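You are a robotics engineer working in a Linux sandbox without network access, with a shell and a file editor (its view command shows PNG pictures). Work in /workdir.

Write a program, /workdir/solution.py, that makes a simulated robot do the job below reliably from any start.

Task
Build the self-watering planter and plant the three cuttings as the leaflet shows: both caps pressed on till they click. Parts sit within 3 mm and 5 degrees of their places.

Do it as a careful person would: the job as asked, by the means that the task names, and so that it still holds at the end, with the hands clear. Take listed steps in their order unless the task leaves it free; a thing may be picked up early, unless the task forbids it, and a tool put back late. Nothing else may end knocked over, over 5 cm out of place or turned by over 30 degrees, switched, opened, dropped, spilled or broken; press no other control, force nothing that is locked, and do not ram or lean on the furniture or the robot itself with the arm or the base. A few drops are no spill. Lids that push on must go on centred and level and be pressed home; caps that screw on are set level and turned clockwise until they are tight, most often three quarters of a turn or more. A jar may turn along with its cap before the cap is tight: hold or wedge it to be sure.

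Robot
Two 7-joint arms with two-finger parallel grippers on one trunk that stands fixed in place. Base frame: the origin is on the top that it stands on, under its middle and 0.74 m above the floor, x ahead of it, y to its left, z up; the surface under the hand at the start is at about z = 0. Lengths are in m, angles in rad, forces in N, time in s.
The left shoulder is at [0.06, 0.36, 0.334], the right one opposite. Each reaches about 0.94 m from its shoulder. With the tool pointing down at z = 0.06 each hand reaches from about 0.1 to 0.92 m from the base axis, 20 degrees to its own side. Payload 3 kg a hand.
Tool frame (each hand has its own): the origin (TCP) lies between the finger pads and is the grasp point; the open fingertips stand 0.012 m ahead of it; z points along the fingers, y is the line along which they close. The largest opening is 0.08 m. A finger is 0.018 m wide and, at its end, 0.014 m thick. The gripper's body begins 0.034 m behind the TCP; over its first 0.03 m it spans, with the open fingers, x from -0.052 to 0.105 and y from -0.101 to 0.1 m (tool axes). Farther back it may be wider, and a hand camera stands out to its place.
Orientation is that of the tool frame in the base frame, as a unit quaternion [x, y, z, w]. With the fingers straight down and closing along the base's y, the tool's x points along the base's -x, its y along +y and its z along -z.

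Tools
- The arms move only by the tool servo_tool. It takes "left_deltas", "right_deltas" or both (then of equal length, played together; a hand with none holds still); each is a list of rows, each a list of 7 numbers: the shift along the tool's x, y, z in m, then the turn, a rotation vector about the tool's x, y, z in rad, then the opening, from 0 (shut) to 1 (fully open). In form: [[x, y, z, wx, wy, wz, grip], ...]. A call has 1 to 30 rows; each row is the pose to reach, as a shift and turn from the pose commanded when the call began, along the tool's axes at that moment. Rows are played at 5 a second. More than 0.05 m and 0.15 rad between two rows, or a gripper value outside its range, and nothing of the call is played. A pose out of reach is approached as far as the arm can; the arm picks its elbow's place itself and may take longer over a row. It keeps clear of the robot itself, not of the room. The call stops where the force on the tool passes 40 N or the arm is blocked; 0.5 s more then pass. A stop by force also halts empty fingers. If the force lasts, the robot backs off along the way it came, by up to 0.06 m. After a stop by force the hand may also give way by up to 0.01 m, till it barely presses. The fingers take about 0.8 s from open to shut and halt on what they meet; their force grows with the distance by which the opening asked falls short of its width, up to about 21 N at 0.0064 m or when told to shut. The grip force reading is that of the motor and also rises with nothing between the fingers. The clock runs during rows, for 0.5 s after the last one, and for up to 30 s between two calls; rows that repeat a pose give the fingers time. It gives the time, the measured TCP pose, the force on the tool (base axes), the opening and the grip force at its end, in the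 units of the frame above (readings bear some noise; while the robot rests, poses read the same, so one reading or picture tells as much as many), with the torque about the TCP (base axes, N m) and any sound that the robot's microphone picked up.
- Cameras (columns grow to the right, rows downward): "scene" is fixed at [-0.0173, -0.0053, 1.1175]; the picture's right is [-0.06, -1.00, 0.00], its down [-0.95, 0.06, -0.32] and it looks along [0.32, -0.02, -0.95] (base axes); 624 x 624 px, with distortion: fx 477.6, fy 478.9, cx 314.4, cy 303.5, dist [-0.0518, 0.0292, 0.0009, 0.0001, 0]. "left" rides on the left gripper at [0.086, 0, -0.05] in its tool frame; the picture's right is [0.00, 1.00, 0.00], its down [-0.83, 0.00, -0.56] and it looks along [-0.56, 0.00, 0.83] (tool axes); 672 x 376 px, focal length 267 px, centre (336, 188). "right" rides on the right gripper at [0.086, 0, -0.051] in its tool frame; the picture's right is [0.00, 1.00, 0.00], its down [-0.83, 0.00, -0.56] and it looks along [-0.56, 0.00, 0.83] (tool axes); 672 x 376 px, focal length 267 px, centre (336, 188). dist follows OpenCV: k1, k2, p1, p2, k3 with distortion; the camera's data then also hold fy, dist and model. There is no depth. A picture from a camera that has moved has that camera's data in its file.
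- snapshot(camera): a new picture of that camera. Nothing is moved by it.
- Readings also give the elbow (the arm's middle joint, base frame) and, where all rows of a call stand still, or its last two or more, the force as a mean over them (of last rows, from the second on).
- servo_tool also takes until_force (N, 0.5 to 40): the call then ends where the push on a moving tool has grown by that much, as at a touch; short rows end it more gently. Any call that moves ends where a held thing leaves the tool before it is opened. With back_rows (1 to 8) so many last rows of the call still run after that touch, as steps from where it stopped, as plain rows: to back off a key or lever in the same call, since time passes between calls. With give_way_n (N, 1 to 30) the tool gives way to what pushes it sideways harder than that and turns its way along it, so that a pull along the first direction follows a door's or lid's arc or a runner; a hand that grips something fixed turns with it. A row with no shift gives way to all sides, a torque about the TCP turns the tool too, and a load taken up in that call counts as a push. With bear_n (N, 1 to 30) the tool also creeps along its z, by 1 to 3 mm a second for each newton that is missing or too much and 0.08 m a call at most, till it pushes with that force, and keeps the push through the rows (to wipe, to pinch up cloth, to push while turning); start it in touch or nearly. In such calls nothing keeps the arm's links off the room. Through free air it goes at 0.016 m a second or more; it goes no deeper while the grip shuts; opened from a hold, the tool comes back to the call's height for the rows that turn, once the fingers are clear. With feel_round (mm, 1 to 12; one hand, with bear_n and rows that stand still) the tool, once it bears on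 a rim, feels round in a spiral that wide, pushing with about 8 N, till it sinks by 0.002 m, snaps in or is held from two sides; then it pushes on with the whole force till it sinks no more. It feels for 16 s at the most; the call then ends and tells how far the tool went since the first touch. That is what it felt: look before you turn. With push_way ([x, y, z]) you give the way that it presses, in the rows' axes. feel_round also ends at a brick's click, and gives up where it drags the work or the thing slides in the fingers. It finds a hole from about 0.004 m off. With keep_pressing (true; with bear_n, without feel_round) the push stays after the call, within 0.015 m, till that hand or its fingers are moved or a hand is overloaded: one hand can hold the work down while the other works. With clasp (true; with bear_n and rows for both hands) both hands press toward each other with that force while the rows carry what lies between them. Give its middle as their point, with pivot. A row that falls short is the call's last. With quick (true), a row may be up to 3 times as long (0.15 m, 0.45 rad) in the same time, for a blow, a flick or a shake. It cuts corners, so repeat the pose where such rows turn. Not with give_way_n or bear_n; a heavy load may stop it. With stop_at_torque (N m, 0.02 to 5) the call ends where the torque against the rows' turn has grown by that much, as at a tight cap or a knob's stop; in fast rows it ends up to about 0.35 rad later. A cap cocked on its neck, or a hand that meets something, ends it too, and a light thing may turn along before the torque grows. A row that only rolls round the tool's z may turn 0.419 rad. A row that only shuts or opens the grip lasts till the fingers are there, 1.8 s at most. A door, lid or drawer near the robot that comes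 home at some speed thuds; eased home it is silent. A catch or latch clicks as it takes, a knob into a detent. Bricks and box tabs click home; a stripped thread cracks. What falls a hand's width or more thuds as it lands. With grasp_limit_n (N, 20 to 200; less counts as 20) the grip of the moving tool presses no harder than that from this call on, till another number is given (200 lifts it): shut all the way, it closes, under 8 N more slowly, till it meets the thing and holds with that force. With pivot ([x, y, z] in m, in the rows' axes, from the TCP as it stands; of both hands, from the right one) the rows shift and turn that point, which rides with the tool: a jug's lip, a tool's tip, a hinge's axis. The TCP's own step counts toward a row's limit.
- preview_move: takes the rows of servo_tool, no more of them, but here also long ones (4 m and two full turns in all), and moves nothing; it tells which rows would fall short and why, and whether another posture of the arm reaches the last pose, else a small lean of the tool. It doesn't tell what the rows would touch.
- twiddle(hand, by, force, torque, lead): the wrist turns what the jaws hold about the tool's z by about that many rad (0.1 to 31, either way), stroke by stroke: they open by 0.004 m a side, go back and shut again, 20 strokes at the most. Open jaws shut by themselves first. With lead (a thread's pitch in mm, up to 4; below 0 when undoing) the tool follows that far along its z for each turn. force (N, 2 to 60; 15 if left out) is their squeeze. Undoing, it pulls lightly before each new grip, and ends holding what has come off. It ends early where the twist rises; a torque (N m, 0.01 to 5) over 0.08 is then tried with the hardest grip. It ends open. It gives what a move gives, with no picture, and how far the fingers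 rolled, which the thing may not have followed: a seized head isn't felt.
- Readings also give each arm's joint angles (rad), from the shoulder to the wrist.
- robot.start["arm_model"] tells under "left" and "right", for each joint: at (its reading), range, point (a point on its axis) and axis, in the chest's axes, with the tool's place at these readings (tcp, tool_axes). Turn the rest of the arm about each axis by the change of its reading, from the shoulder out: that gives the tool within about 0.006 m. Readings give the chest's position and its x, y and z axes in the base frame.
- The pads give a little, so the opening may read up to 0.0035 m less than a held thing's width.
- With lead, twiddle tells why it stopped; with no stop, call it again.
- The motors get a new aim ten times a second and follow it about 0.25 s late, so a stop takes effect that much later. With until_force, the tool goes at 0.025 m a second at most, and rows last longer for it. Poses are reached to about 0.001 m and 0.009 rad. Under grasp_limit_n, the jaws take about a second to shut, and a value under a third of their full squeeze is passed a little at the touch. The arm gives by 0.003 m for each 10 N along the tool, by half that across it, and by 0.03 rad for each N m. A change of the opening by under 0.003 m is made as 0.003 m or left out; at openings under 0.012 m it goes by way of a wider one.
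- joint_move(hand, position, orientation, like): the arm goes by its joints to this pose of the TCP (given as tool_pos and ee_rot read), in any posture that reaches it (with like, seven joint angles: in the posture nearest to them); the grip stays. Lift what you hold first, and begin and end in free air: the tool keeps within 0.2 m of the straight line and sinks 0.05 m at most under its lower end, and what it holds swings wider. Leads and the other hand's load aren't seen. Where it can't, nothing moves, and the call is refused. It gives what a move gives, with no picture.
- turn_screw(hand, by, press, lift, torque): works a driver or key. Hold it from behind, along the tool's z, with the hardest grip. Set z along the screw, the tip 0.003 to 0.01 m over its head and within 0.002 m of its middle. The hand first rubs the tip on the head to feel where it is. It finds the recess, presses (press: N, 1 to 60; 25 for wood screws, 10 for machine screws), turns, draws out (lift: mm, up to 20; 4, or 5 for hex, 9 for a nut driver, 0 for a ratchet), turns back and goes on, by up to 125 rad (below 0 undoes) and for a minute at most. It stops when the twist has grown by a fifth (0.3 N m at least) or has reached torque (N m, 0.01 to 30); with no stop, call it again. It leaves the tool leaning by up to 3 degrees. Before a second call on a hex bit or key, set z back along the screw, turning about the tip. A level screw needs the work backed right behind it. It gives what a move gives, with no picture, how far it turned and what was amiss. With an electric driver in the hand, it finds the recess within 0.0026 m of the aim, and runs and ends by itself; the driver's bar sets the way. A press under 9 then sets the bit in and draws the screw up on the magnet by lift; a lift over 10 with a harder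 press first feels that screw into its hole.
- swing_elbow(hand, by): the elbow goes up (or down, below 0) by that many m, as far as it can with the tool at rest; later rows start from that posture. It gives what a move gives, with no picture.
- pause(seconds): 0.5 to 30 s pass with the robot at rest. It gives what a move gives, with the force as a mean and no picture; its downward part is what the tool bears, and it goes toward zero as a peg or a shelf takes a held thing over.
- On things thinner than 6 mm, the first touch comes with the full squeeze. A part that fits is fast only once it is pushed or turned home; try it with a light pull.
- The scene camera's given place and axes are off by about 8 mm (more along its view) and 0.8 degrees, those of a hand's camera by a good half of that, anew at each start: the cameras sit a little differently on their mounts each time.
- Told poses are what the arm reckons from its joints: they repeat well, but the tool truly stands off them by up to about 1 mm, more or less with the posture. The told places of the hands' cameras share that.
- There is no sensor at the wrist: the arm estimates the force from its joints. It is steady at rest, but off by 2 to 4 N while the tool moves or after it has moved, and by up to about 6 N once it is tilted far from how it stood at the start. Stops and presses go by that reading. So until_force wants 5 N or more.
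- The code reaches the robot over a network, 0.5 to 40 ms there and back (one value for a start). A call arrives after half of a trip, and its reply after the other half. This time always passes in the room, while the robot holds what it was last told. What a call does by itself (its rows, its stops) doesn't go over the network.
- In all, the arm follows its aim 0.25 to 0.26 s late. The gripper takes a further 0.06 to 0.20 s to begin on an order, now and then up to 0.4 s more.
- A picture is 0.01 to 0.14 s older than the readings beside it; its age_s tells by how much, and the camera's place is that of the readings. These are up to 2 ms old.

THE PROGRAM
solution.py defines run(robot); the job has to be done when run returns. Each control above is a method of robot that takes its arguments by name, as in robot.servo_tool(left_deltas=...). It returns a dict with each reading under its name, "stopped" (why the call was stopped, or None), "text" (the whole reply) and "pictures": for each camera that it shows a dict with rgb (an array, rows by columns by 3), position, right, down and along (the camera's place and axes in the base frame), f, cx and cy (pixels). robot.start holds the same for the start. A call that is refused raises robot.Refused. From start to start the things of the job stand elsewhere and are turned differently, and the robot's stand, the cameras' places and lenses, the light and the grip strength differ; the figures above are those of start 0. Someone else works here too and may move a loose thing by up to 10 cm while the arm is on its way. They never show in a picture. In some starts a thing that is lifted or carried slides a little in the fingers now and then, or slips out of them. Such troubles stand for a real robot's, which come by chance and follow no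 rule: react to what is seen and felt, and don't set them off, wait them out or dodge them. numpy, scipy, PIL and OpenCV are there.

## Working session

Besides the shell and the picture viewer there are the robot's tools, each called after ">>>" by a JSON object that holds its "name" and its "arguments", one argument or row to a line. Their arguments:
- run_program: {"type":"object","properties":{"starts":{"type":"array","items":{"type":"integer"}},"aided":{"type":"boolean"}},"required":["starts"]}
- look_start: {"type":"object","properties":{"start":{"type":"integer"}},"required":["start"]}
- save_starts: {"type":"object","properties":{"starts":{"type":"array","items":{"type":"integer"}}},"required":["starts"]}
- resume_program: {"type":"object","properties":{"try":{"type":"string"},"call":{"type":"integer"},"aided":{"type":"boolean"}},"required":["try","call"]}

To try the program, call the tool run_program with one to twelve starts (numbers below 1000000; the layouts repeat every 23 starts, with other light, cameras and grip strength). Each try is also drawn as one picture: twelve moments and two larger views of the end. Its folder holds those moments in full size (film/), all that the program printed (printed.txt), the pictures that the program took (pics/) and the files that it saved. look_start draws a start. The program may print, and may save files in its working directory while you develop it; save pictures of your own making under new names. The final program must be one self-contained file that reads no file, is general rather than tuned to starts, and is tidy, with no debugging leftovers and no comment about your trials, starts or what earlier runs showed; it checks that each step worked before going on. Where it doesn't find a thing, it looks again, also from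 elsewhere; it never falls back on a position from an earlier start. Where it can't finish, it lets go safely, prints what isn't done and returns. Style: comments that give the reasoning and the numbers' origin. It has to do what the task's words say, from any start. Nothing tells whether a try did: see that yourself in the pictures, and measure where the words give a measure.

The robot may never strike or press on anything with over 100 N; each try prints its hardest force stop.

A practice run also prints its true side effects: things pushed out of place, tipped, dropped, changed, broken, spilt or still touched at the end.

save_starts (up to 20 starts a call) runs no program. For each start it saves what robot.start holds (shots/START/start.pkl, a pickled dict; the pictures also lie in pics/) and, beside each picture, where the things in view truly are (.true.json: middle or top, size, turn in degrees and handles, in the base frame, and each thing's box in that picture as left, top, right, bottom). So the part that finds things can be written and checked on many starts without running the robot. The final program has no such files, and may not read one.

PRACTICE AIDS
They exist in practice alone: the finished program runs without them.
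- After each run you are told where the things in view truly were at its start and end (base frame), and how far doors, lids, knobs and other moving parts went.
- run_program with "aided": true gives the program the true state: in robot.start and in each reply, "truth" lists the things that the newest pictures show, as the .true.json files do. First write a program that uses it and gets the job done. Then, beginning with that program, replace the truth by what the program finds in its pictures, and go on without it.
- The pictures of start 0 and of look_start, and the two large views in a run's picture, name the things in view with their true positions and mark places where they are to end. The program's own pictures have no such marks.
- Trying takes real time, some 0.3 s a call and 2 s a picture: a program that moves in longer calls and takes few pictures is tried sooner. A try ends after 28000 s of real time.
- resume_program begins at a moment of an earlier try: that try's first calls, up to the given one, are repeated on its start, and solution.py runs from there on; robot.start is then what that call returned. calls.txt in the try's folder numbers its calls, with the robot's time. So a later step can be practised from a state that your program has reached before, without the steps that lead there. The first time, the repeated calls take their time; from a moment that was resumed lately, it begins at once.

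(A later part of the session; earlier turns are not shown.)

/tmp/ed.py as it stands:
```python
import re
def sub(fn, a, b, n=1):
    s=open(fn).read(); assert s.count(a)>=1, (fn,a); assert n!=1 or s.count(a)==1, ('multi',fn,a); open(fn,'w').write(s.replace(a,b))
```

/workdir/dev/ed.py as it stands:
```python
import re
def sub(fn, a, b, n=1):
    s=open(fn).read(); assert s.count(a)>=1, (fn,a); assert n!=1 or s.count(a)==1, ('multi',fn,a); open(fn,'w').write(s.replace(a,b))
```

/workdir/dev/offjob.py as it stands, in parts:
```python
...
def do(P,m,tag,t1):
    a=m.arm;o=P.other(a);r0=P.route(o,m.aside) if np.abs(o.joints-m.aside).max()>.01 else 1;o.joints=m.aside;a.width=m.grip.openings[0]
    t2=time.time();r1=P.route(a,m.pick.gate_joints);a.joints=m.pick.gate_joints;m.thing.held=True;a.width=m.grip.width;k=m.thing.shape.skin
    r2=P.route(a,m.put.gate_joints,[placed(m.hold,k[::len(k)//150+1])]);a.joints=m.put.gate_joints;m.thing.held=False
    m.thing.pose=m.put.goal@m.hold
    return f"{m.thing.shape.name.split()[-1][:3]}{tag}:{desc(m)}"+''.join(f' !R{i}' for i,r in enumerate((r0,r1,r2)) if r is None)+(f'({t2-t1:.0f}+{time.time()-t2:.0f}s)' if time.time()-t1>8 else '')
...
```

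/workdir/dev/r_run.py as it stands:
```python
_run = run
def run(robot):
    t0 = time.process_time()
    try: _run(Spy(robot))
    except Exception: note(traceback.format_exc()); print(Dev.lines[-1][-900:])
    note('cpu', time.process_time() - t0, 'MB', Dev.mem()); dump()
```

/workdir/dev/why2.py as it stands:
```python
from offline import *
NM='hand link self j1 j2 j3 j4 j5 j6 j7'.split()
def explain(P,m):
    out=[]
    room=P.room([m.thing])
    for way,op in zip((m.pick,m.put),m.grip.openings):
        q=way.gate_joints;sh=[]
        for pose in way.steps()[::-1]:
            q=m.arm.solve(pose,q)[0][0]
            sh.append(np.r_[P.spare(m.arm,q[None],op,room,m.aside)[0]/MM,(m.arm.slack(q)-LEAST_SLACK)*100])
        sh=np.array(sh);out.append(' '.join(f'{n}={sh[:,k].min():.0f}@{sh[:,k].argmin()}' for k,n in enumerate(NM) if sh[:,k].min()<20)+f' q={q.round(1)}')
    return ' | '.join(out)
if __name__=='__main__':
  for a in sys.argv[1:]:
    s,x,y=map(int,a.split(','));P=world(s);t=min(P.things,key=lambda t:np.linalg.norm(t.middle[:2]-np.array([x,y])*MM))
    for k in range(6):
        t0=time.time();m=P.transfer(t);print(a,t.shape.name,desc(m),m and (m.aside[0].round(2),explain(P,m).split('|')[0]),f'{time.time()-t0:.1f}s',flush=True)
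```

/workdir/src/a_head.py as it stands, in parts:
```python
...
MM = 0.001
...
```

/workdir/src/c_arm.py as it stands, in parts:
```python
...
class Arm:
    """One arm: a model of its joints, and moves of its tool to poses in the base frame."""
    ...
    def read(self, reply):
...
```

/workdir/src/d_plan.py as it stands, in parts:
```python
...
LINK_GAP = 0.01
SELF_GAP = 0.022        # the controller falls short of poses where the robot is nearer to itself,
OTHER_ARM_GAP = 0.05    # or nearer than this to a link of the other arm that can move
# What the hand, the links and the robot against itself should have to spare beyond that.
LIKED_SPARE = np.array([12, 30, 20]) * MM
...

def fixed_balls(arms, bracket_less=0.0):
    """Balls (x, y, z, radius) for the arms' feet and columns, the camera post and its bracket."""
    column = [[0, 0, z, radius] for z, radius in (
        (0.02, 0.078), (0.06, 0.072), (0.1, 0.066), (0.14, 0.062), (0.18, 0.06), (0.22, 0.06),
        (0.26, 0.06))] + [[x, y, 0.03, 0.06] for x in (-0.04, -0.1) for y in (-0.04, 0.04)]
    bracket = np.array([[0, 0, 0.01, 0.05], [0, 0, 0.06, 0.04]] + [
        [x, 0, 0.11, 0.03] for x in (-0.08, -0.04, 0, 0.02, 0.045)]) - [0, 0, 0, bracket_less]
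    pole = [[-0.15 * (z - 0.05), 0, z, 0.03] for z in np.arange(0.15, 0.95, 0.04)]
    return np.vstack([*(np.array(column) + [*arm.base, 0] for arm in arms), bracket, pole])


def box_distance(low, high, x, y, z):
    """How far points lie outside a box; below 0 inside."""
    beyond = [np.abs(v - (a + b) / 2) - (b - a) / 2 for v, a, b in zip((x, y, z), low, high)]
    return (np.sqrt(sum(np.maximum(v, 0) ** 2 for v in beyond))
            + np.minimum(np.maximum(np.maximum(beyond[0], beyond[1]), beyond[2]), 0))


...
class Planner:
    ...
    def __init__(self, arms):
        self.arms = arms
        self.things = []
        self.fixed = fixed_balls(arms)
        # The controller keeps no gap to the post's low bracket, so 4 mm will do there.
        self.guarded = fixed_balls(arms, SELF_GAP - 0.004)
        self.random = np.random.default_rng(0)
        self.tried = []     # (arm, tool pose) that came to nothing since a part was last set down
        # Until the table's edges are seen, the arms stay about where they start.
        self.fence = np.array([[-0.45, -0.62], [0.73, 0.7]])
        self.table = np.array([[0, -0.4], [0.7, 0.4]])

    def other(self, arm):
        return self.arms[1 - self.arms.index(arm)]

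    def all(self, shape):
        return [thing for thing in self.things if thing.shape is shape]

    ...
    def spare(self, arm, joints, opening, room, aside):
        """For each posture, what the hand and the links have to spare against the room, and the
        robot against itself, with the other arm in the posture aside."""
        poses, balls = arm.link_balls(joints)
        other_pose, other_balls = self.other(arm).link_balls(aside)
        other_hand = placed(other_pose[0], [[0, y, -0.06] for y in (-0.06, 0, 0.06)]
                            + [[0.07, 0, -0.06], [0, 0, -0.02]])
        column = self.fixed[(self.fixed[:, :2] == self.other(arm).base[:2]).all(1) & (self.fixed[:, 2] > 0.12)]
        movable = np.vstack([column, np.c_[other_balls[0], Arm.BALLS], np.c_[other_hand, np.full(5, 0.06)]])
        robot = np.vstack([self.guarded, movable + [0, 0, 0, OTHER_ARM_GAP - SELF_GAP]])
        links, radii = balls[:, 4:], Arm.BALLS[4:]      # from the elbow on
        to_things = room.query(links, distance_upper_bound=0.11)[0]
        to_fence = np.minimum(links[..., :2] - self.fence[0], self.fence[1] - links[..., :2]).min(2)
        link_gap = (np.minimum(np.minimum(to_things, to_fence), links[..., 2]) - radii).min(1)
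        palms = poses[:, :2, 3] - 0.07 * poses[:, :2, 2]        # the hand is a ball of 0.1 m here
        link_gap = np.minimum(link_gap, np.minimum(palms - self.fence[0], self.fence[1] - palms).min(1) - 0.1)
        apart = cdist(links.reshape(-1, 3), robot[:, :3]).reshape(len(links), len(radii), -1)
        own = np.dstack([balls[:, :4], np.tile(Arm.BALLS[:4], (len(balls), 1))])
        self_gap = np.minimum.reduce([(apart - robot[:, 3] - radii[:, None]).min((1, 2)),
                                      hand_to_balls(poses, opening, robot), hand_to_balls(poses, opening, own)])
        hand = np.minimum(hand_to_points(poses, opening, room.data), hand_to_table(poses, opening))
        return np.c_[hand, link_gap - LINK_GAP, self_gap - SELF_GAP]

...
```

```bash
cd /workdir && cat > /tmp/x.py <<'EOF'
from ed import sub
f='src/d_plan.py'
sub(f,'''SELF_GAP = 0.022        # the controller falls short of poses where the robot is nearer to itself,
OTHER_ARM_GAP = 0.05    # or nearer than this to a link of the other arm that can move
''','''SELF_GAP = 0.022        # the controller falls short of poses where the robot is nearer to itself
''')
s=open(f).read();a=s.index('def fixed_balls');b=s.index('def box_distance')
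s=s[:a]+'''def fixed_balls(arms):
    """Balls (x, y, z, radius) for the arms' feet and columns, the camera post and its bracket;
    and the same with the radii from which SELF_GAP is to be kept. As preview_move tells, the
    controller stays 0.1 m from a foot's axis but pays no heed to the bracket, where 4 mm will do."""
    column = [[0, 0, 20, 78, 80], [0, 0, 60, 72, 81], [0, 0, 110, 66, 81],
              *[[0, 0, z, 60, 60] for z in (150, 185, 220, 260)],
              *[[x, y, 30, 60, 60] for x in (-40, -100) for y in (-40, 40)]]
    post = [[0, 0, 10, 50, 32], [0, 0, 60, 40, 22], *[[x, 0, 110, 30, 12] for x in (-80, -40, 0, 20, 45)],
            *[[-0.15 * (z - 50), 0, z, 30, 30] for z in range(150, 950, 40)]]
    balls = np.vstack([*(np.array(column) * MM + [*arm.base, 0, 0] for arm in arms), np.array(post) * MM])
    return balls[:, :4], balls[:, [0, 1, 2, 4]]


'''+s[b:];open(f,'w').write(s)
sub(f,'''        self.fixed = fixed_balls(arms)
        # The controller keeps no gap to the post's low bracket, so 4 mm will do there.
        self.guarded = fixed_balls(arms, SELF_GAP - 0.004)
''','''        self.fixed, self.guarded = fixed_balls(arms)
''')
sub(f,'''        column = self.fixed[(self.fixed[:, :2] == self.other(arm).base[:2]).all(1) & (self.fixed[:, 2] > 0.12)]
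        movable = np.vstack([column, np.c_[other_balls[0], Arm.BALLS], np.c_[other_hand, np.full(5, 0.06)]])
        robot = np.vstack([self.guarded, movable + [0, 0, 0, OTHER_ARM_GAP - SELF_GAP]])
''','''        robot = np.vstack([self.guarded, np.c_[other_balls[0], Arm.BALLS], np.c_[other_hand, np.full(5, 0.07)]])
''')
sub(f,'''        self_gap = np.minimum.reduce([(apart - robot[:, 3] - radii[:, None]).min((1, 2)),
''','''        folded = np.linalg.norm(balls[:, 8:, None] - balls[:, None, :2], axis=3)    # wrist to shoulder
        self_gap = np.minimum.reduce([(apart - robot[:, 3] - radii[:, None]).min((1, 2)),
                                      (folded - Arm.BALLS[:2] - Arm.BALLS[8:, None]).min((1, 2)),
''')
EOF
./py /tmp/x.py; ./build dev/r_run.py; export OMP_NUM_THREADS=1; ./py dev/why2.py 9,101,-242 1,179,372 | cut -c1-150; cat dev/offjob.py
```

```text
2363 solution.py
9,101,-242 wick l-27/-27g0=4.8 (np.float64(1.4), 'hand=2@4 self=2@4 q=[ 1.6  0.6  0.   2.1  1.5  0.2 -1.8] ') 4.3s
9,101,-242 wick l-28/-28g0=4.6 (np.float64(1.4), 'hand=2@4 self=1@4 q=[ 1.6  0.6 -0.   2.1  1.5  0.2 -1.9] ') 3.7s
9,101,-242 wick l-32/-32g0=4.8 (np.float64(1.4), 'hand=0@4 self=6@4 q=[ 0.7  0.9  0.7  2.  -2.   0.2  1.3] ') 3.8s
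9,101,-242 wick l-27/-27g0=4.8 (np.float64(1.4), 'hand=2@4 self=0@4 q=[ 1.5  0.6  0.1  2.1  1.4  0.2 -1.8] ') 3.8s
9,101,-242 wick l-33/-33g0=4.5 (np.float64(1.4), 'hand=0@4 self=4@4 q=[ 1.4  0.6  0.1  2.   1.7  0.2 -2.2] ') 3.7s
9,101,-242 wick l-29/-29g0=4.6 (np.float64(1.4), 'hand=2@4 self=0@4 q=[ 1.5  0.6  0.1  2.1  1.5  0.2 -1.9] ') 3.6s
1,179,372 filler cap r-29/-29g0=12.6 (np.float64(0.7), 'hand=0@3 self=-7@3 q=[ 1.2  1.1  0.2  1.2  0.4  1.  -1.9] ') 4.7s
1,179,372 filler cap r-29/-29g0=12.7 (np.float64(0.7), 'hand=0@3 self=-7@3 q=[ 1.1  1.1  0.3  1.2  0.3  0.9 -1.9] ') 4.7s
1,179,372 filler cap r-29/-29g0=12.9 (np.float64(0.7), 'hand=0@4 self=-7@3 q=[ 0.9  1.2  0.6  1.2 -0.1  0.9 -1.7] ') 4.2s
1,179,372 filler cap r-28/-28g0=12.8 (np.float64(0.7), 'hand=0@3 self=-7@3 q=[ 0.8  1.3  0.9  1.2 -0.4  1.  -1.6] ') 4.4s
1,179,372 filler cap r-27/-27g0=12.9 (np.float64(0.7), 'hand=0@3 self=-8@3 q=[ 1.2  1.1  0.2  1.2  0.4  0.9 -1.9] ') 4.5s
1,179,372 filler cap r-28/-28g0=13.1 (np.float64(0.7), 'hand=0@3 self=-7@3 q=[ 0.7  1.4  1.   1.2 -0.6  1.  -1.5] ') 4.4s
from offline import *
def do(P,m,tag,t1):
    a=m.arm;o=P.other(a);r0=P.route(o,m.aside) if np.abs(o.joints-m.aside).max()>.01 else 1;o.joints=m.aside;a.width=m.grip.openings[0]
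    t2=time.time();r1=P.route(a,m.pick.gate_joints);a.joints=m.pick.gate_joints;m.thing.held=True;a.width=m.grip.width;k=m.thing.shape.skin
    r2=P.route(a,m.put.gate_joints,[placed(m.hold,k[::len(k)//150+1])]);a.joints=m.put.gate_joints;m.thing.held=False
    m.thing.pose=m.put.goal@m.hold
    return f"{m.thing.shape.name.split()[-1][:3]}{tag}:{desc(m)}"+''.join(f' !R{i}' for i,r in enumerate((r0,r1,r2)) if r is None)+(f'({t2-t1:.0f}+{time.time()-t2:.0f}s)' if time.time()-t1>8 else '')
for s in map(int,sys.argv[1:]):
    P=world(s);out=[];t0=time.time()
    G={TROUGH:P.all(TROUGH)[0].pose};ghosts=[]
    for st in STEPS: G[st.shape]=G[st.base]@pose_of(st.at);ghosts.append(Thing(st.shape,G[st.shape]))
    for st in STEPS:
        sh=st.shape;place=Place(P.all(st.base)[0].pose@pose_of(st.at),st.depth+HOVER,sh.turns)
        if sh is DECK:
            for t in list(P.things):
                ks=[k for k,x in enumerate(STEPS) if x.shape is t.shape]
                if ks and not t.fitted and t.shape.stands and t.shape is not DECK and (np.abs(placed(inverse(G[TROUGH]),t.middle)[:2])<[.33,.21]).all():
                    k=ks[0];t1=time.time();m=P.early_move(t,Place(ghosts[k].pose,STEPS[k].depth+HOVER,t.shape.turns),ghosts[:ks[-1]],[o for o in P.things if o.shape in [x.shape for x in STEPS[:k]]])
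                    if m: out.append(do(P,m,'^',t1))
        for n in range(6):
            c=[t for t in P.all(sh) if not t.fitted];t1=time.time();m=P.next_move(c,place)
            if not m: out.append(f'\n  !!NO {sh.name} {(c[0].middle*1e3).round()} {time.time()-t1:.0f}s\n');c[0].pose=place.pose;c[0].fitted=True;break
            out.append(do(P,m,'' if m.place is place else '*',t1))
            if m.place is place: m.thing.fitted=True;break
    print(s,f'{time.time()-t0:.0f}s',' '.join(out).replace('g0=','='),flush=True)
```

```bash
cd /workdir && ls && wc -l src/* && ls runs | tail -30
```

```text
bak
build
dev
pics
py
runs
shots
solution.py
src
start0
tab.py
   131 src/a_head.py
   252 src/b_shapes.py
   220 src/c_arm.py
   526 src/d_plan.py
   298 src/e_view.py
   223 src/f_find.py
   242 src/g_crew.py
   393 src/h_job.py
  2285 total
017_start15
017_start2
017_start7
017_start9
018_start14
019_start15
019_start17
019_start18
019_start2
019_start22
019_start7
019_start9
020_start2
021_start0
021_start15
021_start17
021_start3
021_start4
021_start5
021_start6
021_start9
022_start1
022_start10
022_start12
022_start13
022_start16
022_start19
022_start20
022_start8
023_start1
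```

```bash
cd /workdir && cat src/c_arm.py src/d_plan.py
```

```text
# ----------------------------------------------------------------------------- the arms

FULL_OPENING = 0.08
FINGERTIP = 0.012           # ahead of the TCP
CAMERA_LEAN = 34.3 * DEG    # at this pitch of the tool its camera looks straight down
ROW_SHIFT, ROW_TURN, ROWS_PER_CALL = 0.048, 0.14, 30    # just inside servo_tool's limits
LONGEST_SWING = 0.9         # of a joint in one joint_move: the tool then strays little from a straight line


def hand_boxes(opening):
    """The hand as boxes in the tool frame (lows, highs): two fingertips, two finger roots, the
    body, the block on its back, the camera, its stalk and the handle on the wrist."""
    half = opening / 2 / MM
    boxes = np.array([
        [-9, half, -7, 9, half + 14, 12], [-9, -half - 14, -7, 9, -half, 12],
        [-11, half + 8, -34, 11, half + 26, -7], [-11, -half - 26, -34, 11, -half - 8, -7],
        [-20, -101, -112, 20, 101, -34], [-52, -17, -82, -20, 17, -44],
        [73, -16, -83, 108, 16, -47], [20, -6, -98, 76, 6, -68],
        [-80, -80, -158, 0, 0, -110]]) * MM
    return boxes[:, :3], boxes[:, 3:]


def camera_pose(picture):
    """A camera's frame has x to the right, y down and z along its view."""
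    axes = np.array([picture["right"], picture["down"], picture["along"]]).T
    return pose_of(picture["position"], Rotation.from_matrix(axes).as_matrix())


class Arm:
    """One arm: a model of its joints, and moves of its tool to poses in the base frame."""

    # Radii of the balls that link_balls sets along the arm: shoulder (2), upper arm (2),
    # elbow (2), forearm (6), wrist (4).
    BALLS = np.array([65, 65, 60, 60, 60, 60, 60, 60, 45, 45, 50, 50, 55, 50, 50, 46]) * MM

    def __init__(self, robot, side):
        self.robot, self.side = robot, side
        model = robot.start["arm_model"][side]
        chest = pose_of(robot.start["chest position"], np.array(robot.start["chest axes"]).T)
        self.reference = np.array(model["at"])
        self.limits = np.array(model["range"])
        self.points = placed(chest, model["point"])
        self.axes = unit(np.array(model["axis"]) @ chest[:3, :3].T)
        self.crosses = np.cross(np.eye(3)[None], self.axes[:, None, :])
        self.tool = chest @ pose_of(model["tcp"], Rotation.from_matrix(
            np.array(model["tool_axes"]).T).as_matrix())
        self.base = np.array([*self.points[0, :2], 0.0])
        self.snapped = False            # a cap has been heard to snap
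        self.read(robot.start)
        self.aim = self.pose            # the pose last commanded: rows count from it
        self.opening = FULL_OPENING     # the opening last asked for
        self.mounts = []
        self.note_mount(robot.start["pictures"][side])
        self.camera_error = np.eye(4)   # from the camera's told pose to its true one
        self.gains = np.ones(3, np.float32)     # even out the camera's brightness and colour cast
        self.way = None                 # the Way that the hand is on; None in free air
        self.load = self.grip = self.origin = None      # the held thing, its Grip, the Place it came from
        self.hold = np.eye(4)           # the held thing's pose in the tool frame

    # -- model

    def forward(self, joints):
        """Tool poses, and the joints' points and axes, for rows of joint angles."""
        joints = np.atleast_2d(joints)
        rotation = np.tile(np.eye(3), (len(joints), 1, 1))
        shift = np.zeros((len(joints), 3))
        points, axes = [], []
        for j, cross in enumerate(self.crosses):
            points.append(rotation @ self.points[j] + shift)
            axes.append(rotation @ self.axes[j])
            angle = (joints[:, j] - self.reference[j])[:, None, None]
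            rotation = rotation @ (np.eye(3) + np.sin(angle) * cross
                                   + (1 - np.cos(angle)) * (cross @ cross))
            shift = points[-1] - rotation @ self.points[j]
        poses = np.tile(np.eye(4), (len(joints), 1, 1))
        poses[:, :3, :3], poses[:, :3, 3] = rotation, shift
        return poses @ self.tool, np.stack(points, 1), np.stack(axes, 1)

    def solve(self, poses, seeds, rounds=12):
        """Joint angles near the seeds that reach the poses, by damped least squares, and whether
        they do. The third joint, which swings the elbow out, stays as seeded."""
        poses = poses.reshape(-1, 4, 4)
        joints = np.array(np.broadcast_to(seeds, (len(poses), 7)), float)
        for _ in range(rounds):
            now, points, axes = self.forward(joints)
            twist = rotation_vector(poses[:, :3, :3] @ now[:, :3, :3].transpose(0, 2, 1))
            error = np.hstack([poses[:, :3, 3] - now[:, :3, 3], 0.3 * twist])
            slope = np.concatenate([np.cross(axes, now[:, None, :3, 3] - points), 0.3 * axes], 2)
            slope[:, 2] = 0
            normal = slope.transpose(0, 2, 1) @ slope + 1e-4 * np.eye(6)
            step = (slope @ np.linalg.solve(normal, error[..., None]))[..., 0]
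            joints += step * 0.6 / np.maximum(np.abs(step).max(1, keepdims=True), 0.6)
            joints[:, :6] = joints[:, :6].clip(self.limits[:6, 0], self.limits[:6, 1])
        return joints, np.linalg.norm(error, axis=1) < 0.001

    def posture(self, poses, swing=0.0):
        """Elbow-up joint angles for the poses, the third joint at swing, and whether they reach."""
        poses = poses.reshape(-1, 4, 4)
        wrist = poses[:, :3, 3] - 0.2 * poses[:, :3, 2] - self.base
        sign = np.sign(self.axes[0, 2])     # the two arms count their turns in opposite senses
        bearing = np.arctan2(wrist[:, 1], wrist[:, 0])
        seeds = np.tile([0, 0, 0, 2.2, 0, 1.3, 0], (len(poses), 1))
        seeds[:, 0], seeds[:, 2] = sign * bearing - swing, swing
        seeds[:, 6] = sign * (bearing - np.arctan2(-poses[:, 0, 1], poses[:, 1, 1]))
        joints, reached = self.solve(poses, seeds, rounds=20)
        middle = self.limits[6].mean()
        joints[:, 6] = middle + wrapped(joints[:, 6] - middle)
        return joints, reached

    def slack(self, joints):
        """How far each joint is from the nearer end of its range."""
        return np.minimum(joints - self.limits[:, 0], self.limits[:, 1] - joints)

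    def link_balls(self, joints):
        """Tool poses, and the middles of the balls (see BALLS) that stand for the links."""
        poses, points, axes = self.forward(joints)
        shoulder, upper, elbow, wrist = (points[:, j] for j in (1, 2, 3, 4))
        along = axes[:, 4] * np.sign(np.sum(axes[:, 4] * (wrist - elbow), 1, keepdims=True))
        return poses, np.stack([
            shoulder + 0.07 * axes[:, 1], shoulder - 0.07 * axes[:, 1],
            0.6 * shoulder + 0.4 * upper, 0.3 * shoulder + 0.7 * upper,
            elbow + 0.055 * axes[:, 3], elbow - 0.055 * axes[:, 3],
            wrist - 0.31 * along, wrist - 0.22 * along,
            wrist - 0.11 * along + 0.07 * axes[:, 5], wrist - 0.11 * along - 0.07 * axes[:, 5],
            wrist + 0.075 * axes[:, 5], wrist - 0.075 * axes[:, 5],
            wrist, *[poses[:, :3, 3] - back * poses[:, :3, 2] for back in (0.247, 0.197, 0.152)],
        ], 1)

    # -- moves

    def read(self, reply):
        rotation = Rotation.from_quat(reply[f"{self.side}_ee_rot"]).as_matrix()
        self.pose = pose_of(reply[f"{self.side}_tool_pos"], rotation)
        self.joints = np.array(reply[f"{self.side}_joint angles"])
        self.force = np.array(reply[f"{self.side}_force"])
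        self.width = reply[f"{self.side}_gripper_width"]
        self.snapped |= bool(re.search(r"heard:.*(snap|click)", reply["text"]))
        self.reply = reply

    def note_mount(self, picture):
        """The camera's told pose in the tool frame, as a mean that evens out the readings' noise."""
        self.mounts.append(inverse(self.pose) @ camera_pose(picture))
        mean = np.mean(self.mounts[:12], 0)
        self.mount = pose_of(mean[:3, 3], Rotation.from_matrix(mean[:3, :3]).as_matrix())

    def rows(self, poses):
        back = inverse(self.aim)
        steps = [back @ pose for pose in poses]
        grip = self.opening / FULL_OPENING
        return {f"{self.side}_deltas": [
            [*s[:3, 3].tolist(), *rotation_vector(s[:3, :3]).tolist(), grip] for s in steps]}

    def play(self, poses, **options):
        """One call of servo_tool. Returns why it ended early, or None."""
        self.read(self.robot.servo_tool(**self.rows(poses), **options))
        stopped = self.reply["stopped"]
        if not stopped and "out of reach" in self.reply["text"]:
            stopped = "out of reach"
        strayed = np.linalg.norm(self.pose[:3, 3] - poses[-1][:3, 3]) > 0.004
        self.aim = self.pose if stopped or strayed or "bear_n" in options else poses[-1]
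        if stopped and "left the tool" in stopped:
            raise Slip(self)
        return stopped

    def heed(self, stopped):
        """On a way that should be free, any early end is trouble."""
        if stopped:
            raise Slip(self) if "left the tool" in stopped else Trouble(f"the {self.side} hand was stopped: {stopped}")

    def move(self, *poses, pace=1.0):
        """Through the poses, at this share of the top speed, easing in and out so that what is
        held does not turn in the pads."""
        knots = [self.aim, *poses]
        lengths = [max(*np.divide(gap_between(a, b), (ROW_SHIFT, ROW_TURN)), 1e-9) for a, b in zip(knots, knots[1:])]
        marks = np.r_[0, np.cumsum(lengths)] / pace
        # Long ways are cut into equal calls, each with half-speed first and last rows, and one
        # more in which the arm comes to rest.
        calls = int(np.ceil(marks[-1] / (ROWS_PER_CALL - 2)))
        for call in range(calls):
            steps = np.r_[0.5, np.ones(int(np.ceil(marks[-1] / calls)) - 1), 0.5, 0]
            shares = (call + np.cumsum(steps) / steps.sum()) / calls
            places = np.interp(shares * marks[-1], marks, np.arange(len(knots)))
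            whole = np.minimum(places.astype(int), len(knots) - 2)
            self.heed(self.play([between(knots[k], knots[k + 1], place - k) for k, place in zip(whole, places)]))

    def lower(self, by, stride, force):
        """Straight down, by stride a row, till the tool is pushed with force. True if it was."""
        count = int(np.ceil(by / stride))
        poses = [moved(self.aim, -by * k / count * UP) for k in range(1, count + 1)]
        for first in range(0, count, ROWS_PER_CALL):
            stopped = self.play(poses[first:first + ROWS_PER_CALL], until_force=force)
            if stopped:
                self.heed(stopped == "out of reach" and stopped)
                return True
        return False

    def follow(self, postures):
        """Through the postures, in straight lines of the joints, so that the elbow goes the planned
        way too. Where such a move is refused, rows take the tool along the same way."""
        for start, end in zip([self.joints, *postures], postures):
            swings = np.linspace(start, end, int(np.abs(end - start).max() / LONGEST_SWING) + 2)
            for before, like in zip(swings, swings[1:]):
                poses = self.forward(np.linspace(before, like, 12))[0]
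                try:
                    self.read(self.robot.joint_move(
                        hand=self.side, position=poses[-1, :3, 3].tolist(), like=like.tolist(),
                        orientation=Rotation.from_matrix(poses[-1, :3, :3]).as_quat().tolist()))
                except self.robot.Refused:
                    self.move(*poses[1:], pace=0.7)
                else:
                    self.aim = self.pose
                    if np.abs(self.joints - like).max() > 0.08: note('  posture', self.side, (self.joints - like) / DEG, like)  # DEV
                    self.heed(self.reply["stopped"])

    def set_opening(self, opening, **options):
        """The fingers take up to 0.6 s to begin and 0.8 s for their whole way: 7 rows."""
        self.opening = float(np.clip(opening, 0, FULL_OPENING))
        self.play([self.aim] * 7, **options)


# ----------------------------------------------------------------------------- planning

# The least gap to other things for each box of the hand. The fingers work close to things by
# nature and are placed most exactly, so what they have to spare counts two or three times.
HAND_GAPS = np.array([1, 1, 2, 2, 4, 4, 4, 4, 4]) * MM
HAND_WEIGHTS = np.array([3, 3, 2, 2, 1, 1, 1, 1, 1])
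LINK_GAP = 0.01
SELF_GAP = 0.022        # the controller falls short of poses where the robot is nearer to itself
# What the hand, the links and the robot against itself should have to spare beyond that.
LIKED_SPARE = np.array([12, 30, 20]) * MM
# How far each joint stays from the ends of its range. Near those of the wrist the controller
# swings the elbow far out, so they are given a wide berth.
LEAST_SLACK = np.array([0.1, 0.1, 0.1, 0.03, 0.2, 0.12, 0.2])
LIKED_SLACK = np.array([0.4, 0.4, 0.4, 0.2, 0.8, 0.4, 0.7])
UNFIT = 100             # added to the cost of a plan that breaks one of these limits
EASY = 3.0              # a plan that costs no more than this is not worth a detour
HOVER = 0.015           # a part is first measured this far over all that is round its place
LATTICE_CORNER, LATTICE_STEP, LATTICE_SIZE = np.array([-110, -130, -190]) * MM, 0.002, (126, 131, 118)


def fixed_balls(arms):
    """Balls (x, y, z, radius) for the arms' feet and columns, the camera post and its bracket;
    and the same with the radii from which SELF_GAP is to be kept. As preview_move tells, the
    controller stays 0.1 m from a foot's axis but pays no heed to the bracket, where 4 mm will do."""
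    column = [[0, 0, 20, 78, 80], [0, 0, 60, 72, 81], [0, 0, 110, 66, 81],
              *[[0, 0, z, 60, 60] for z in (150, 185, 220, 260)],
              *[[x, y, 30, 60, 60] for x in (-40, -100) for y in (-40, 40)]]
    post = [[0, 0, 10, 50, 32], [0, 0, 60, 40, 22], *[[x, 0, 110, 30, 12] for x in (-80, -40, 0, 20, 45)],
            *[[-0.15 * (z - 50), 0, z, 30, 30] for z in range(150, 950, 40)]]
    balls = np.vstack([*(np.array(column) * MM + [*arm.base, 0, 0] for arm in arms), np.array(post) * MM])
    return balls[:, :4], balls[:, [0, 1, 2, 4]]


def box_distance(low, high, x, y, z):
    """How far points lie outside a box; below 0 inside."""
    beyond = [np.abs(v - (a + b) / 2) - (b - a) / 2 for v, a, b in zip((x, y, z), low, high)]
    return (np.sqrt(sum(np.maximum(v, 0) ** 2 for v in beyond))
            + np.minimum(np.maximum(np.maximum(beyond[0], beyond[1]), beyond[2]), 0))


@lru_cache(maxsize=8)
def hand_lattice(opening_mm):
    """What the hand has to spare against a point, for a lattice of points in the tool frame."""
    axes = np.ix_(*(corner + LATTICE_STEP * np.arange(size)
                    for corner, size in zip(LATTICE_CORNER, LATTICE_SIZE)))
    spare = np.full(LATTICE_SIZE, 0.03, np.float32)
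    for low, high, least, weight in zip(*hand_boxes(opening_mm * MM), HAND_GAPS, HAND_WEIGHTS):
        distance = box_distance(low, high, *axes)
< truncated lines 271-482 >
...able, if only just."""
        return min(hand_to_points(pose[None], opening, self.room().data)[0],
                   hand_to_table(pose[None], opening)[0] / 2) > -0.006

    def transfer(self, thing, place=None, start=None, without=(), added=(), enough=1.5):
        """The cheapest Transfer of the thing from start (where it is, if left out) to the place,
        or None. With no place it is only picked up. The search ends at a cost that is enough.

        Among the things the window for a hand may be only a few degrees wide, so grips are drawn
        at random and the best of them are improved by small random changes.
        """
        shape, ends = thing.shape, [start or Place(thing.pose, thing.lift), *([place] if place else [])]
        around = self.room([thing, *without], added)
        best = None
        for grip in shape.grips:
            search = GripSearch(self, thing, grip, ends, around)
            for arm in sorted(self.arms, key=lambda arm: search.reach(arm)):
                if best and best.cost < enough + grip.cost:
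                    return best
                best = cheapest([best, search.best(arm, enough)])
        return best

    def free_spots(self, thing, away_from=()):
        """Roomy spots on the table, within easy reach, to set the thing down on; the best first."""
        xs, ys = (np.arange(low + 0.08, high - 0.08, 0.02) for low, high in self.table.T)
        spots = np.array([[x, y, 0] for x in xs for y in ys])
        room = cKDTree(self.room([thing]).data[1:, :2]).query(spots[:, :2])[0] - thing.shape.radius
        reach = np.array([np.linalg.norm(spots - arm.base, axis=1) for arm in self.arms])
        usable = (room > 0.015) & (reach.min(0) > 0.2) & (spots[:, 0] > 0.15)
        for point in away_from:
            usable &= np.linalg.norm(spots[:, :2] - point[:2], axis=1) > 0.16
        merit = room.clip(0, 0.1) - 0.1 * (reach.max(0) - 0.65).clip(0) - 0.5 * (0.34 - reach.min(0)).clip(0)
        found = []
        while usable.any() and len(found) < 4:
            found.append(spots[usable][merit[usable].argmax()])
            usable &= np.linalg.norm(spots - found[-1], axis=1) > 0.12
        return found

    def stopover(self, thing, place, upright, stops=0):
        """The Transfer that sets the thing down on a free spot, upright or on its side, so that it
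        goes on to the place easily; or the first of several that do. Its cost is that of the
        whole way. None if there is none."""
        for spot in self.free_spots(thing)[:3]:
            onward = self.transfer(thing, place, Place(thing.set_down(spot, upright), turns=0))
            if onward:
                stop = Place(onward.pick.goal @ onward.hold, HOVER, thing.shape.turns if upright else 1)
                first = self.first_move(thing, stop, stops)
                if first:
                    first.cost += onward.cost + 1
                    return first
        return None

    def first_move(self, thing, place, stops=2):
        """The first Transfer of the cheapest way to the place with no more than so many stops."""
        best = self.transfer(thing, place)
        if not stops or (best and best.cost < EASY):
            return best
        alone = self.transfer(thing)
        if not alone or (best and best.cost < alone.cost + 2):
            return best
        if not thing.standing:
            best = cheapest([best, self.stopover(thing, place, False)])
        if stops > 1 and thing.shape.stands and (thing.standing or not best):
            best = cheapest([best, self.stopover(thing, place, True, int(not thing.standing))])
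        return best

    def clearing_move(self, thing):
        """If a loose neighbour makes the thing hard to get at: the Transfer that takes that one
        out of the way. Otherwise None."""
        alone = self.transfer(thing, enough=1)
        limit = alone.cost - 1 if alone else UNFIT
        if limit < 1:
            return None
        near = sorted((other for other in self.things if other is not thing and other.shape.stands
                       and not other.fitted and np.linalg.norm(other.middle - thing.middle) < 0.22),
                      key=lambda other: np.linalg.norm((other.middle - thing.middle)[:2]))
        for gone in [[other] for other in near] + [near] * (len(near) > 1):
            freed = self.transfer(thing, without=gone, enough=1)
            for other in gone if freed and freed.cost < limit else ():
                for spot in self.free_spots(other, [thing.middle]):
                    stop = Place(other.set_down(spot, other.standing), HOVER, 0)
                    move = self.transfer(other, stop)
                    if move and move.cost < limit + 1:
                        return move
        return None

    def early_move(self, thing, place, planter, gone):
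        """If the thing will be hard to get at once the parts gone stand in the planter: the Transfer
        that takes it to a free spot now. Otherwise None."""
        later = self.transfer(thing, without=gone, added=planter, enough=EASY - 1)
        if later and later.cost < EASY:
            return None
        now = self.transfer(thing, enough=1)
        if not now or (later and now.cost > later.cost - 0.5):
            return None
        return self.stopover(thing, place, thing.standing)

    def next_move(self, things, place):
        """The next Transfer toward getting one of the things into the place, or None."""
        best = None
        for thing in sorted(things, key=lambda thing: np.linalg.norm(thing.middle - place.pose[:3, 3])):
            best = cheapest([best, self.transfer(thing, place)])
            if best and best.cost < EASY / 2:
                break
        if best and best.cost < EASY:
            return best
        for thing in [best.thing] if best else things:
            move = self.clearing_move(thing) or cheapest([best, self.first_move(thing, place)])
            if move:
                return move
        return None

    # -- travel through free air

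    def route(self, arm, goal, load=()):
        """Postures that lead from where the arm is to the goal posture, with nothing in the way
        between them; or None. load holds points of what is carried, in the tool frame."""
        room, start, aside = self.room(), arm.joints, self.other(arm).joints
        carried = np.vstack([[[0, side * (arm.width / 2 + 0.007), 0.008] for side in (-1, 1)], *load])

        def spares(joints):
            poses = arm.forward(joints)[0]
            points = carried @ poses[:, :3, :3].swapaxes(1, 2) + poses[:, None, :3, 3]
            # The robot knows itself far better than the room: there a quarter of the spare will do.
            return np.c_[self.spare(arm, joints, arm.width, room, aside) * [1, 1, 4],
                         self.load_gaps(points, room) - 0.004], poses[:, :3, 3]

        def line(a, b):
            return np.linspace(a, b, int(np.abs(b - a).max() / 0.04) + 2)

        # Near the ends, each kind of gap may have as little to spare as at them; further on, 20 mm.
        end_spares, ends = spares(np.array([start, goal]))

        def is_free(a, b):
            found, points = spares(line(a, b))
            wanted = end_spares - 0.002 + (cdist(points, ends) - 0.04).clip(0)[..., None] * 0.15
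            return (found >= wanted.min(1).clip(max=0.02)).all()

        # A tree of free lines grows from each end, by tool poses that are drawn toward the height
        # and reach where the arm is at ease and changed at random, till the trees see each other.
        trees = [[[start]], [[goal]]]
        for attempt in range(600):
            grown, facing = trees[attempt % 2], trees[1 - attempt % 2]
            path = grown[self.random.integers(len(grown))]
            if attempt:
                pose = arm.forward(path[-1])[0][0]
                outward = (pose[:3, 3] - arm.base) * [1, 1, 0]
                easing = unit(outward) * np.clip(np.linalg.norm(outward), 0.36, 0.6) - outward
                stray = self.random.normal(size=7) * min(attempt / 30, 1)
                rise = self.random.uniform(0.02, 0.2) * np.sign(0.5 - pose[2, 3])
                shift = rise * UP + self.random.uniform() * easing + 0.06 * stray[:3]
                joints, reached = arm.solve(moved(pose @ turn(*0.2 * stray[3:6]), shift),
                                            path[-1] + np.eye(7)[2] * 0.2 * stray[6], rounds=15)
                if not (reached[0] and (arm.slack(joints) > LEAST_SLACK / 2).all() and is_free(path[-1], joints[0])):
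                    continue
                path = [*path, joints[0]]
                grown.append(path)
            for rest in [facing[0], *facing[1:][-3:]]:
                if is_free(path[-1], rest[-1]):
                    return (path + rest[::-1])[::1 - 2 * (attempt % 2)][1:]
        return None


class GripSearch:
    """Looks for the best way to take a thing by one of its grips from one place to another.

    A candidate is a row of numbers from 0 to 1: four for the hold (see Grip.holds), and for each
    of the two places how the thing is turned there and how far the elbow swings out.
    """

    CHANGES = np.array([0.03, 0.015, 0.2, 0.2, 0.03, 0.1, 0.03, 0.1])

    def __init__(self, planner, thing, grip, ends, around):
        self.planner, self.thing, self.grip, self.ends, self.around = planner, thing, grip, ends, around
        self.middles = [placed(end.pose, thing.shape.middle) for end in ends]
        self.skin = thing.shape.skin[::len(thing.shape.skin) // 40 + 1]
        # The hand alone rules out most candidates, whichever arm it is on. Those that the table
        # only just forbids are mended. Some chance in the choice keeps the candidates varied.
        random = planner.random
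        draws = random.uniform(size=(20000, 8))
        draws[:, 5::2] = 0.5 + (draws[:, 5::2] - 0.5) * (random.uniform(size=(len(draws), 1)) < 0.4)
        draws = draws[np.argsort(self.hand_costs(draws) + random.exponential(3, len(draws)))[:1000]]
        costs = self.table_costs(draws)
        for _ in range(3):
            draws, costs = self.improved(draws, costs, self.table_costs, 4, 0.7)
        costs = self.hand_costs(draws, thorough=True)
        self.draws = draws[np.argsort(costs + random.exponential(1, len(draws)))[:240]]

    def table_costs(self, draws):
        spares = [hand_to_table(poses, opening) for poses, opening in zip(self.goals(draws)[1], self.grip.openings)]
        return strain(np.min(spares, 0) / LIKED_SPARE[0])

    def hand_costs(self, draws, thorough=False):
        holds, goals, costs = self.goals(draws)
        for poses, opening in zip(goals, self.grip.openings):
            spares = [hand_to_table(poses, opening)]
            if thorough:
                spares += [hand_to_points(poses, opening, self.around.data), self.own_spare(holds),
                           hand_to_balls(poses, opening, self.planner.guarded) - SELF_GAP]
            costs += strain(np.min(spares, 0) / LIKED_SPARE[0], unfit=0)
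        return costs

    def improved(self, draws, costs, cost_of, tries, size):
        """Each candidate, or the best of so many random changes of it if that is better."""
        random = self.planner.random
        shape = (len(draws), tries, 8)
        changed = draws[:, None] + size * self.CHANGES * random.normal(size=shape) * (random.uniform(size=shape) < 0.6)
        changed[..., [2, 3, 5, 7]] = changed[..., [2, 3, 5, 7]].clip(0, 1)
        found = cost_of(changed.reshape(-1, 8)).reshape(-1, tries)
        best = changed[np.arange(len(draws)), found.argmin(1)]
        return np.where((found.min(1) < costs)[:, None], best, draws), np.minimum(costs, found.min(1))

    def reach(self, arm):
        """How far the places are from where this arm works best."""
        return sum(abs(np.linalg.norm(middle - arm.base) - 0.47) for middle in self.middles)

    def own_spare(self, holds):
        """What the hand has to spare against the thing itself, whose pose it knows best."""
        return 2 * hand_to_points(inverse(holds), self.grip.openings[0], self.thing.shape.skin)

    def goals(self, draws):
        """The holds, the tool's poses at the places, and what the holds cost."""
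        holds, costs = self.grip.holds(*draws[:, :4].T)
        goals = [end.turned(self.thing.shape, draws[:, 4 + 2 * k]) @ inverse(holds)
                 for k, end in enumerate(self.ends)]
        # Upright fingers grip most surely, and a camera that hangs low judges distances badly.
        return holds, goals, costs + sum(0.35 * np.arccos(np.clip(-poses[:, 2, 2], -1, 1)) ** 2
                                         - 0.8 * poses[:, 2, 0].clip(max=0) for poses in goals)

    def judge(self, arm, aside, draws):
        holds, goals, costs = self.goals(draws)
        costs += strain(self.own_spare(holds) / LIKED_SPARE[0])
        ways = [Way(poses, end.lift) for poses, end in zip(goals, self.ends)]
        for k, (way, opening) in enumerate(zip(ways, self.grip.openings)):
            swings = 2.4 * (draws[:, 5 + 2 * k] - 0.5)
            more, way.gate_joints = self.planner.path_costs(arm, way.steps(), swings, opening, self.around, aside)
            # The empty hand passes the thing itself on its way in or out.
            passing = [inverse(way.goal @ holds) @ moved(way.goal, rise * UP) for rise in (0.012, 0.024, 0.04)]
            spare = hand_to_points(np.vstack(passing), opening, self.thing.shape.skin).reshape(3, -1).min(0)
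            costs = costs + more + strain(spare / 0.002)
            poses = way.gate @ holds
            points = self.skin @ poses[:, :3, :3].swapaxes(1, 2) + poses[:, None, :3, 3]
            costs = costs + strain((self.planner.load_gaps(points, self.around) - 0.006) / 0.015)
        return holds, ways, costs

    def best(self, arm, enough):
        """The cheapest Transfer by this arm, or None."""
        if max(np.linalg.norm(middle - arm.base) for middle in self.middles) > 0.95:
            return None
        draws = self.draws
        aside = self.planner.rest(self.planner.other(arm), self.middles)
        costs = self.judge(arm, aside, draws)[2]
        for generation in range(12):
            keep = np.argsort(costs)[:max(12 - generation, 4)]
            draws, costs = draws[keep], costs[keep]
            hopeless = costs[0] > UNFIT and costs[0] % UNFIT > 100 / (1 + generation)
            if (generation > 1 and costs[0] < enough) or (generation > 3 and hopeless):
                break
            draws, costs = self.improved(draws, costs, lambda rows: self.judge(arm, aside, rows)[2],
                                         12, 0.85 ** generation)
        if costs.min() >= UNFIT:
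            return None
        holds, ways, _ = self.judge(arm, aside, draws[[costs.argmin()]])
        ways = [Way(way.goal[0], way.lift, way.gate_joints[0]) for way in ways]
        return Transfer(self.thing, self.grip, holds[0], arm, aside, ways[0], ways[-1], self.ends[-1], costs.min())
```

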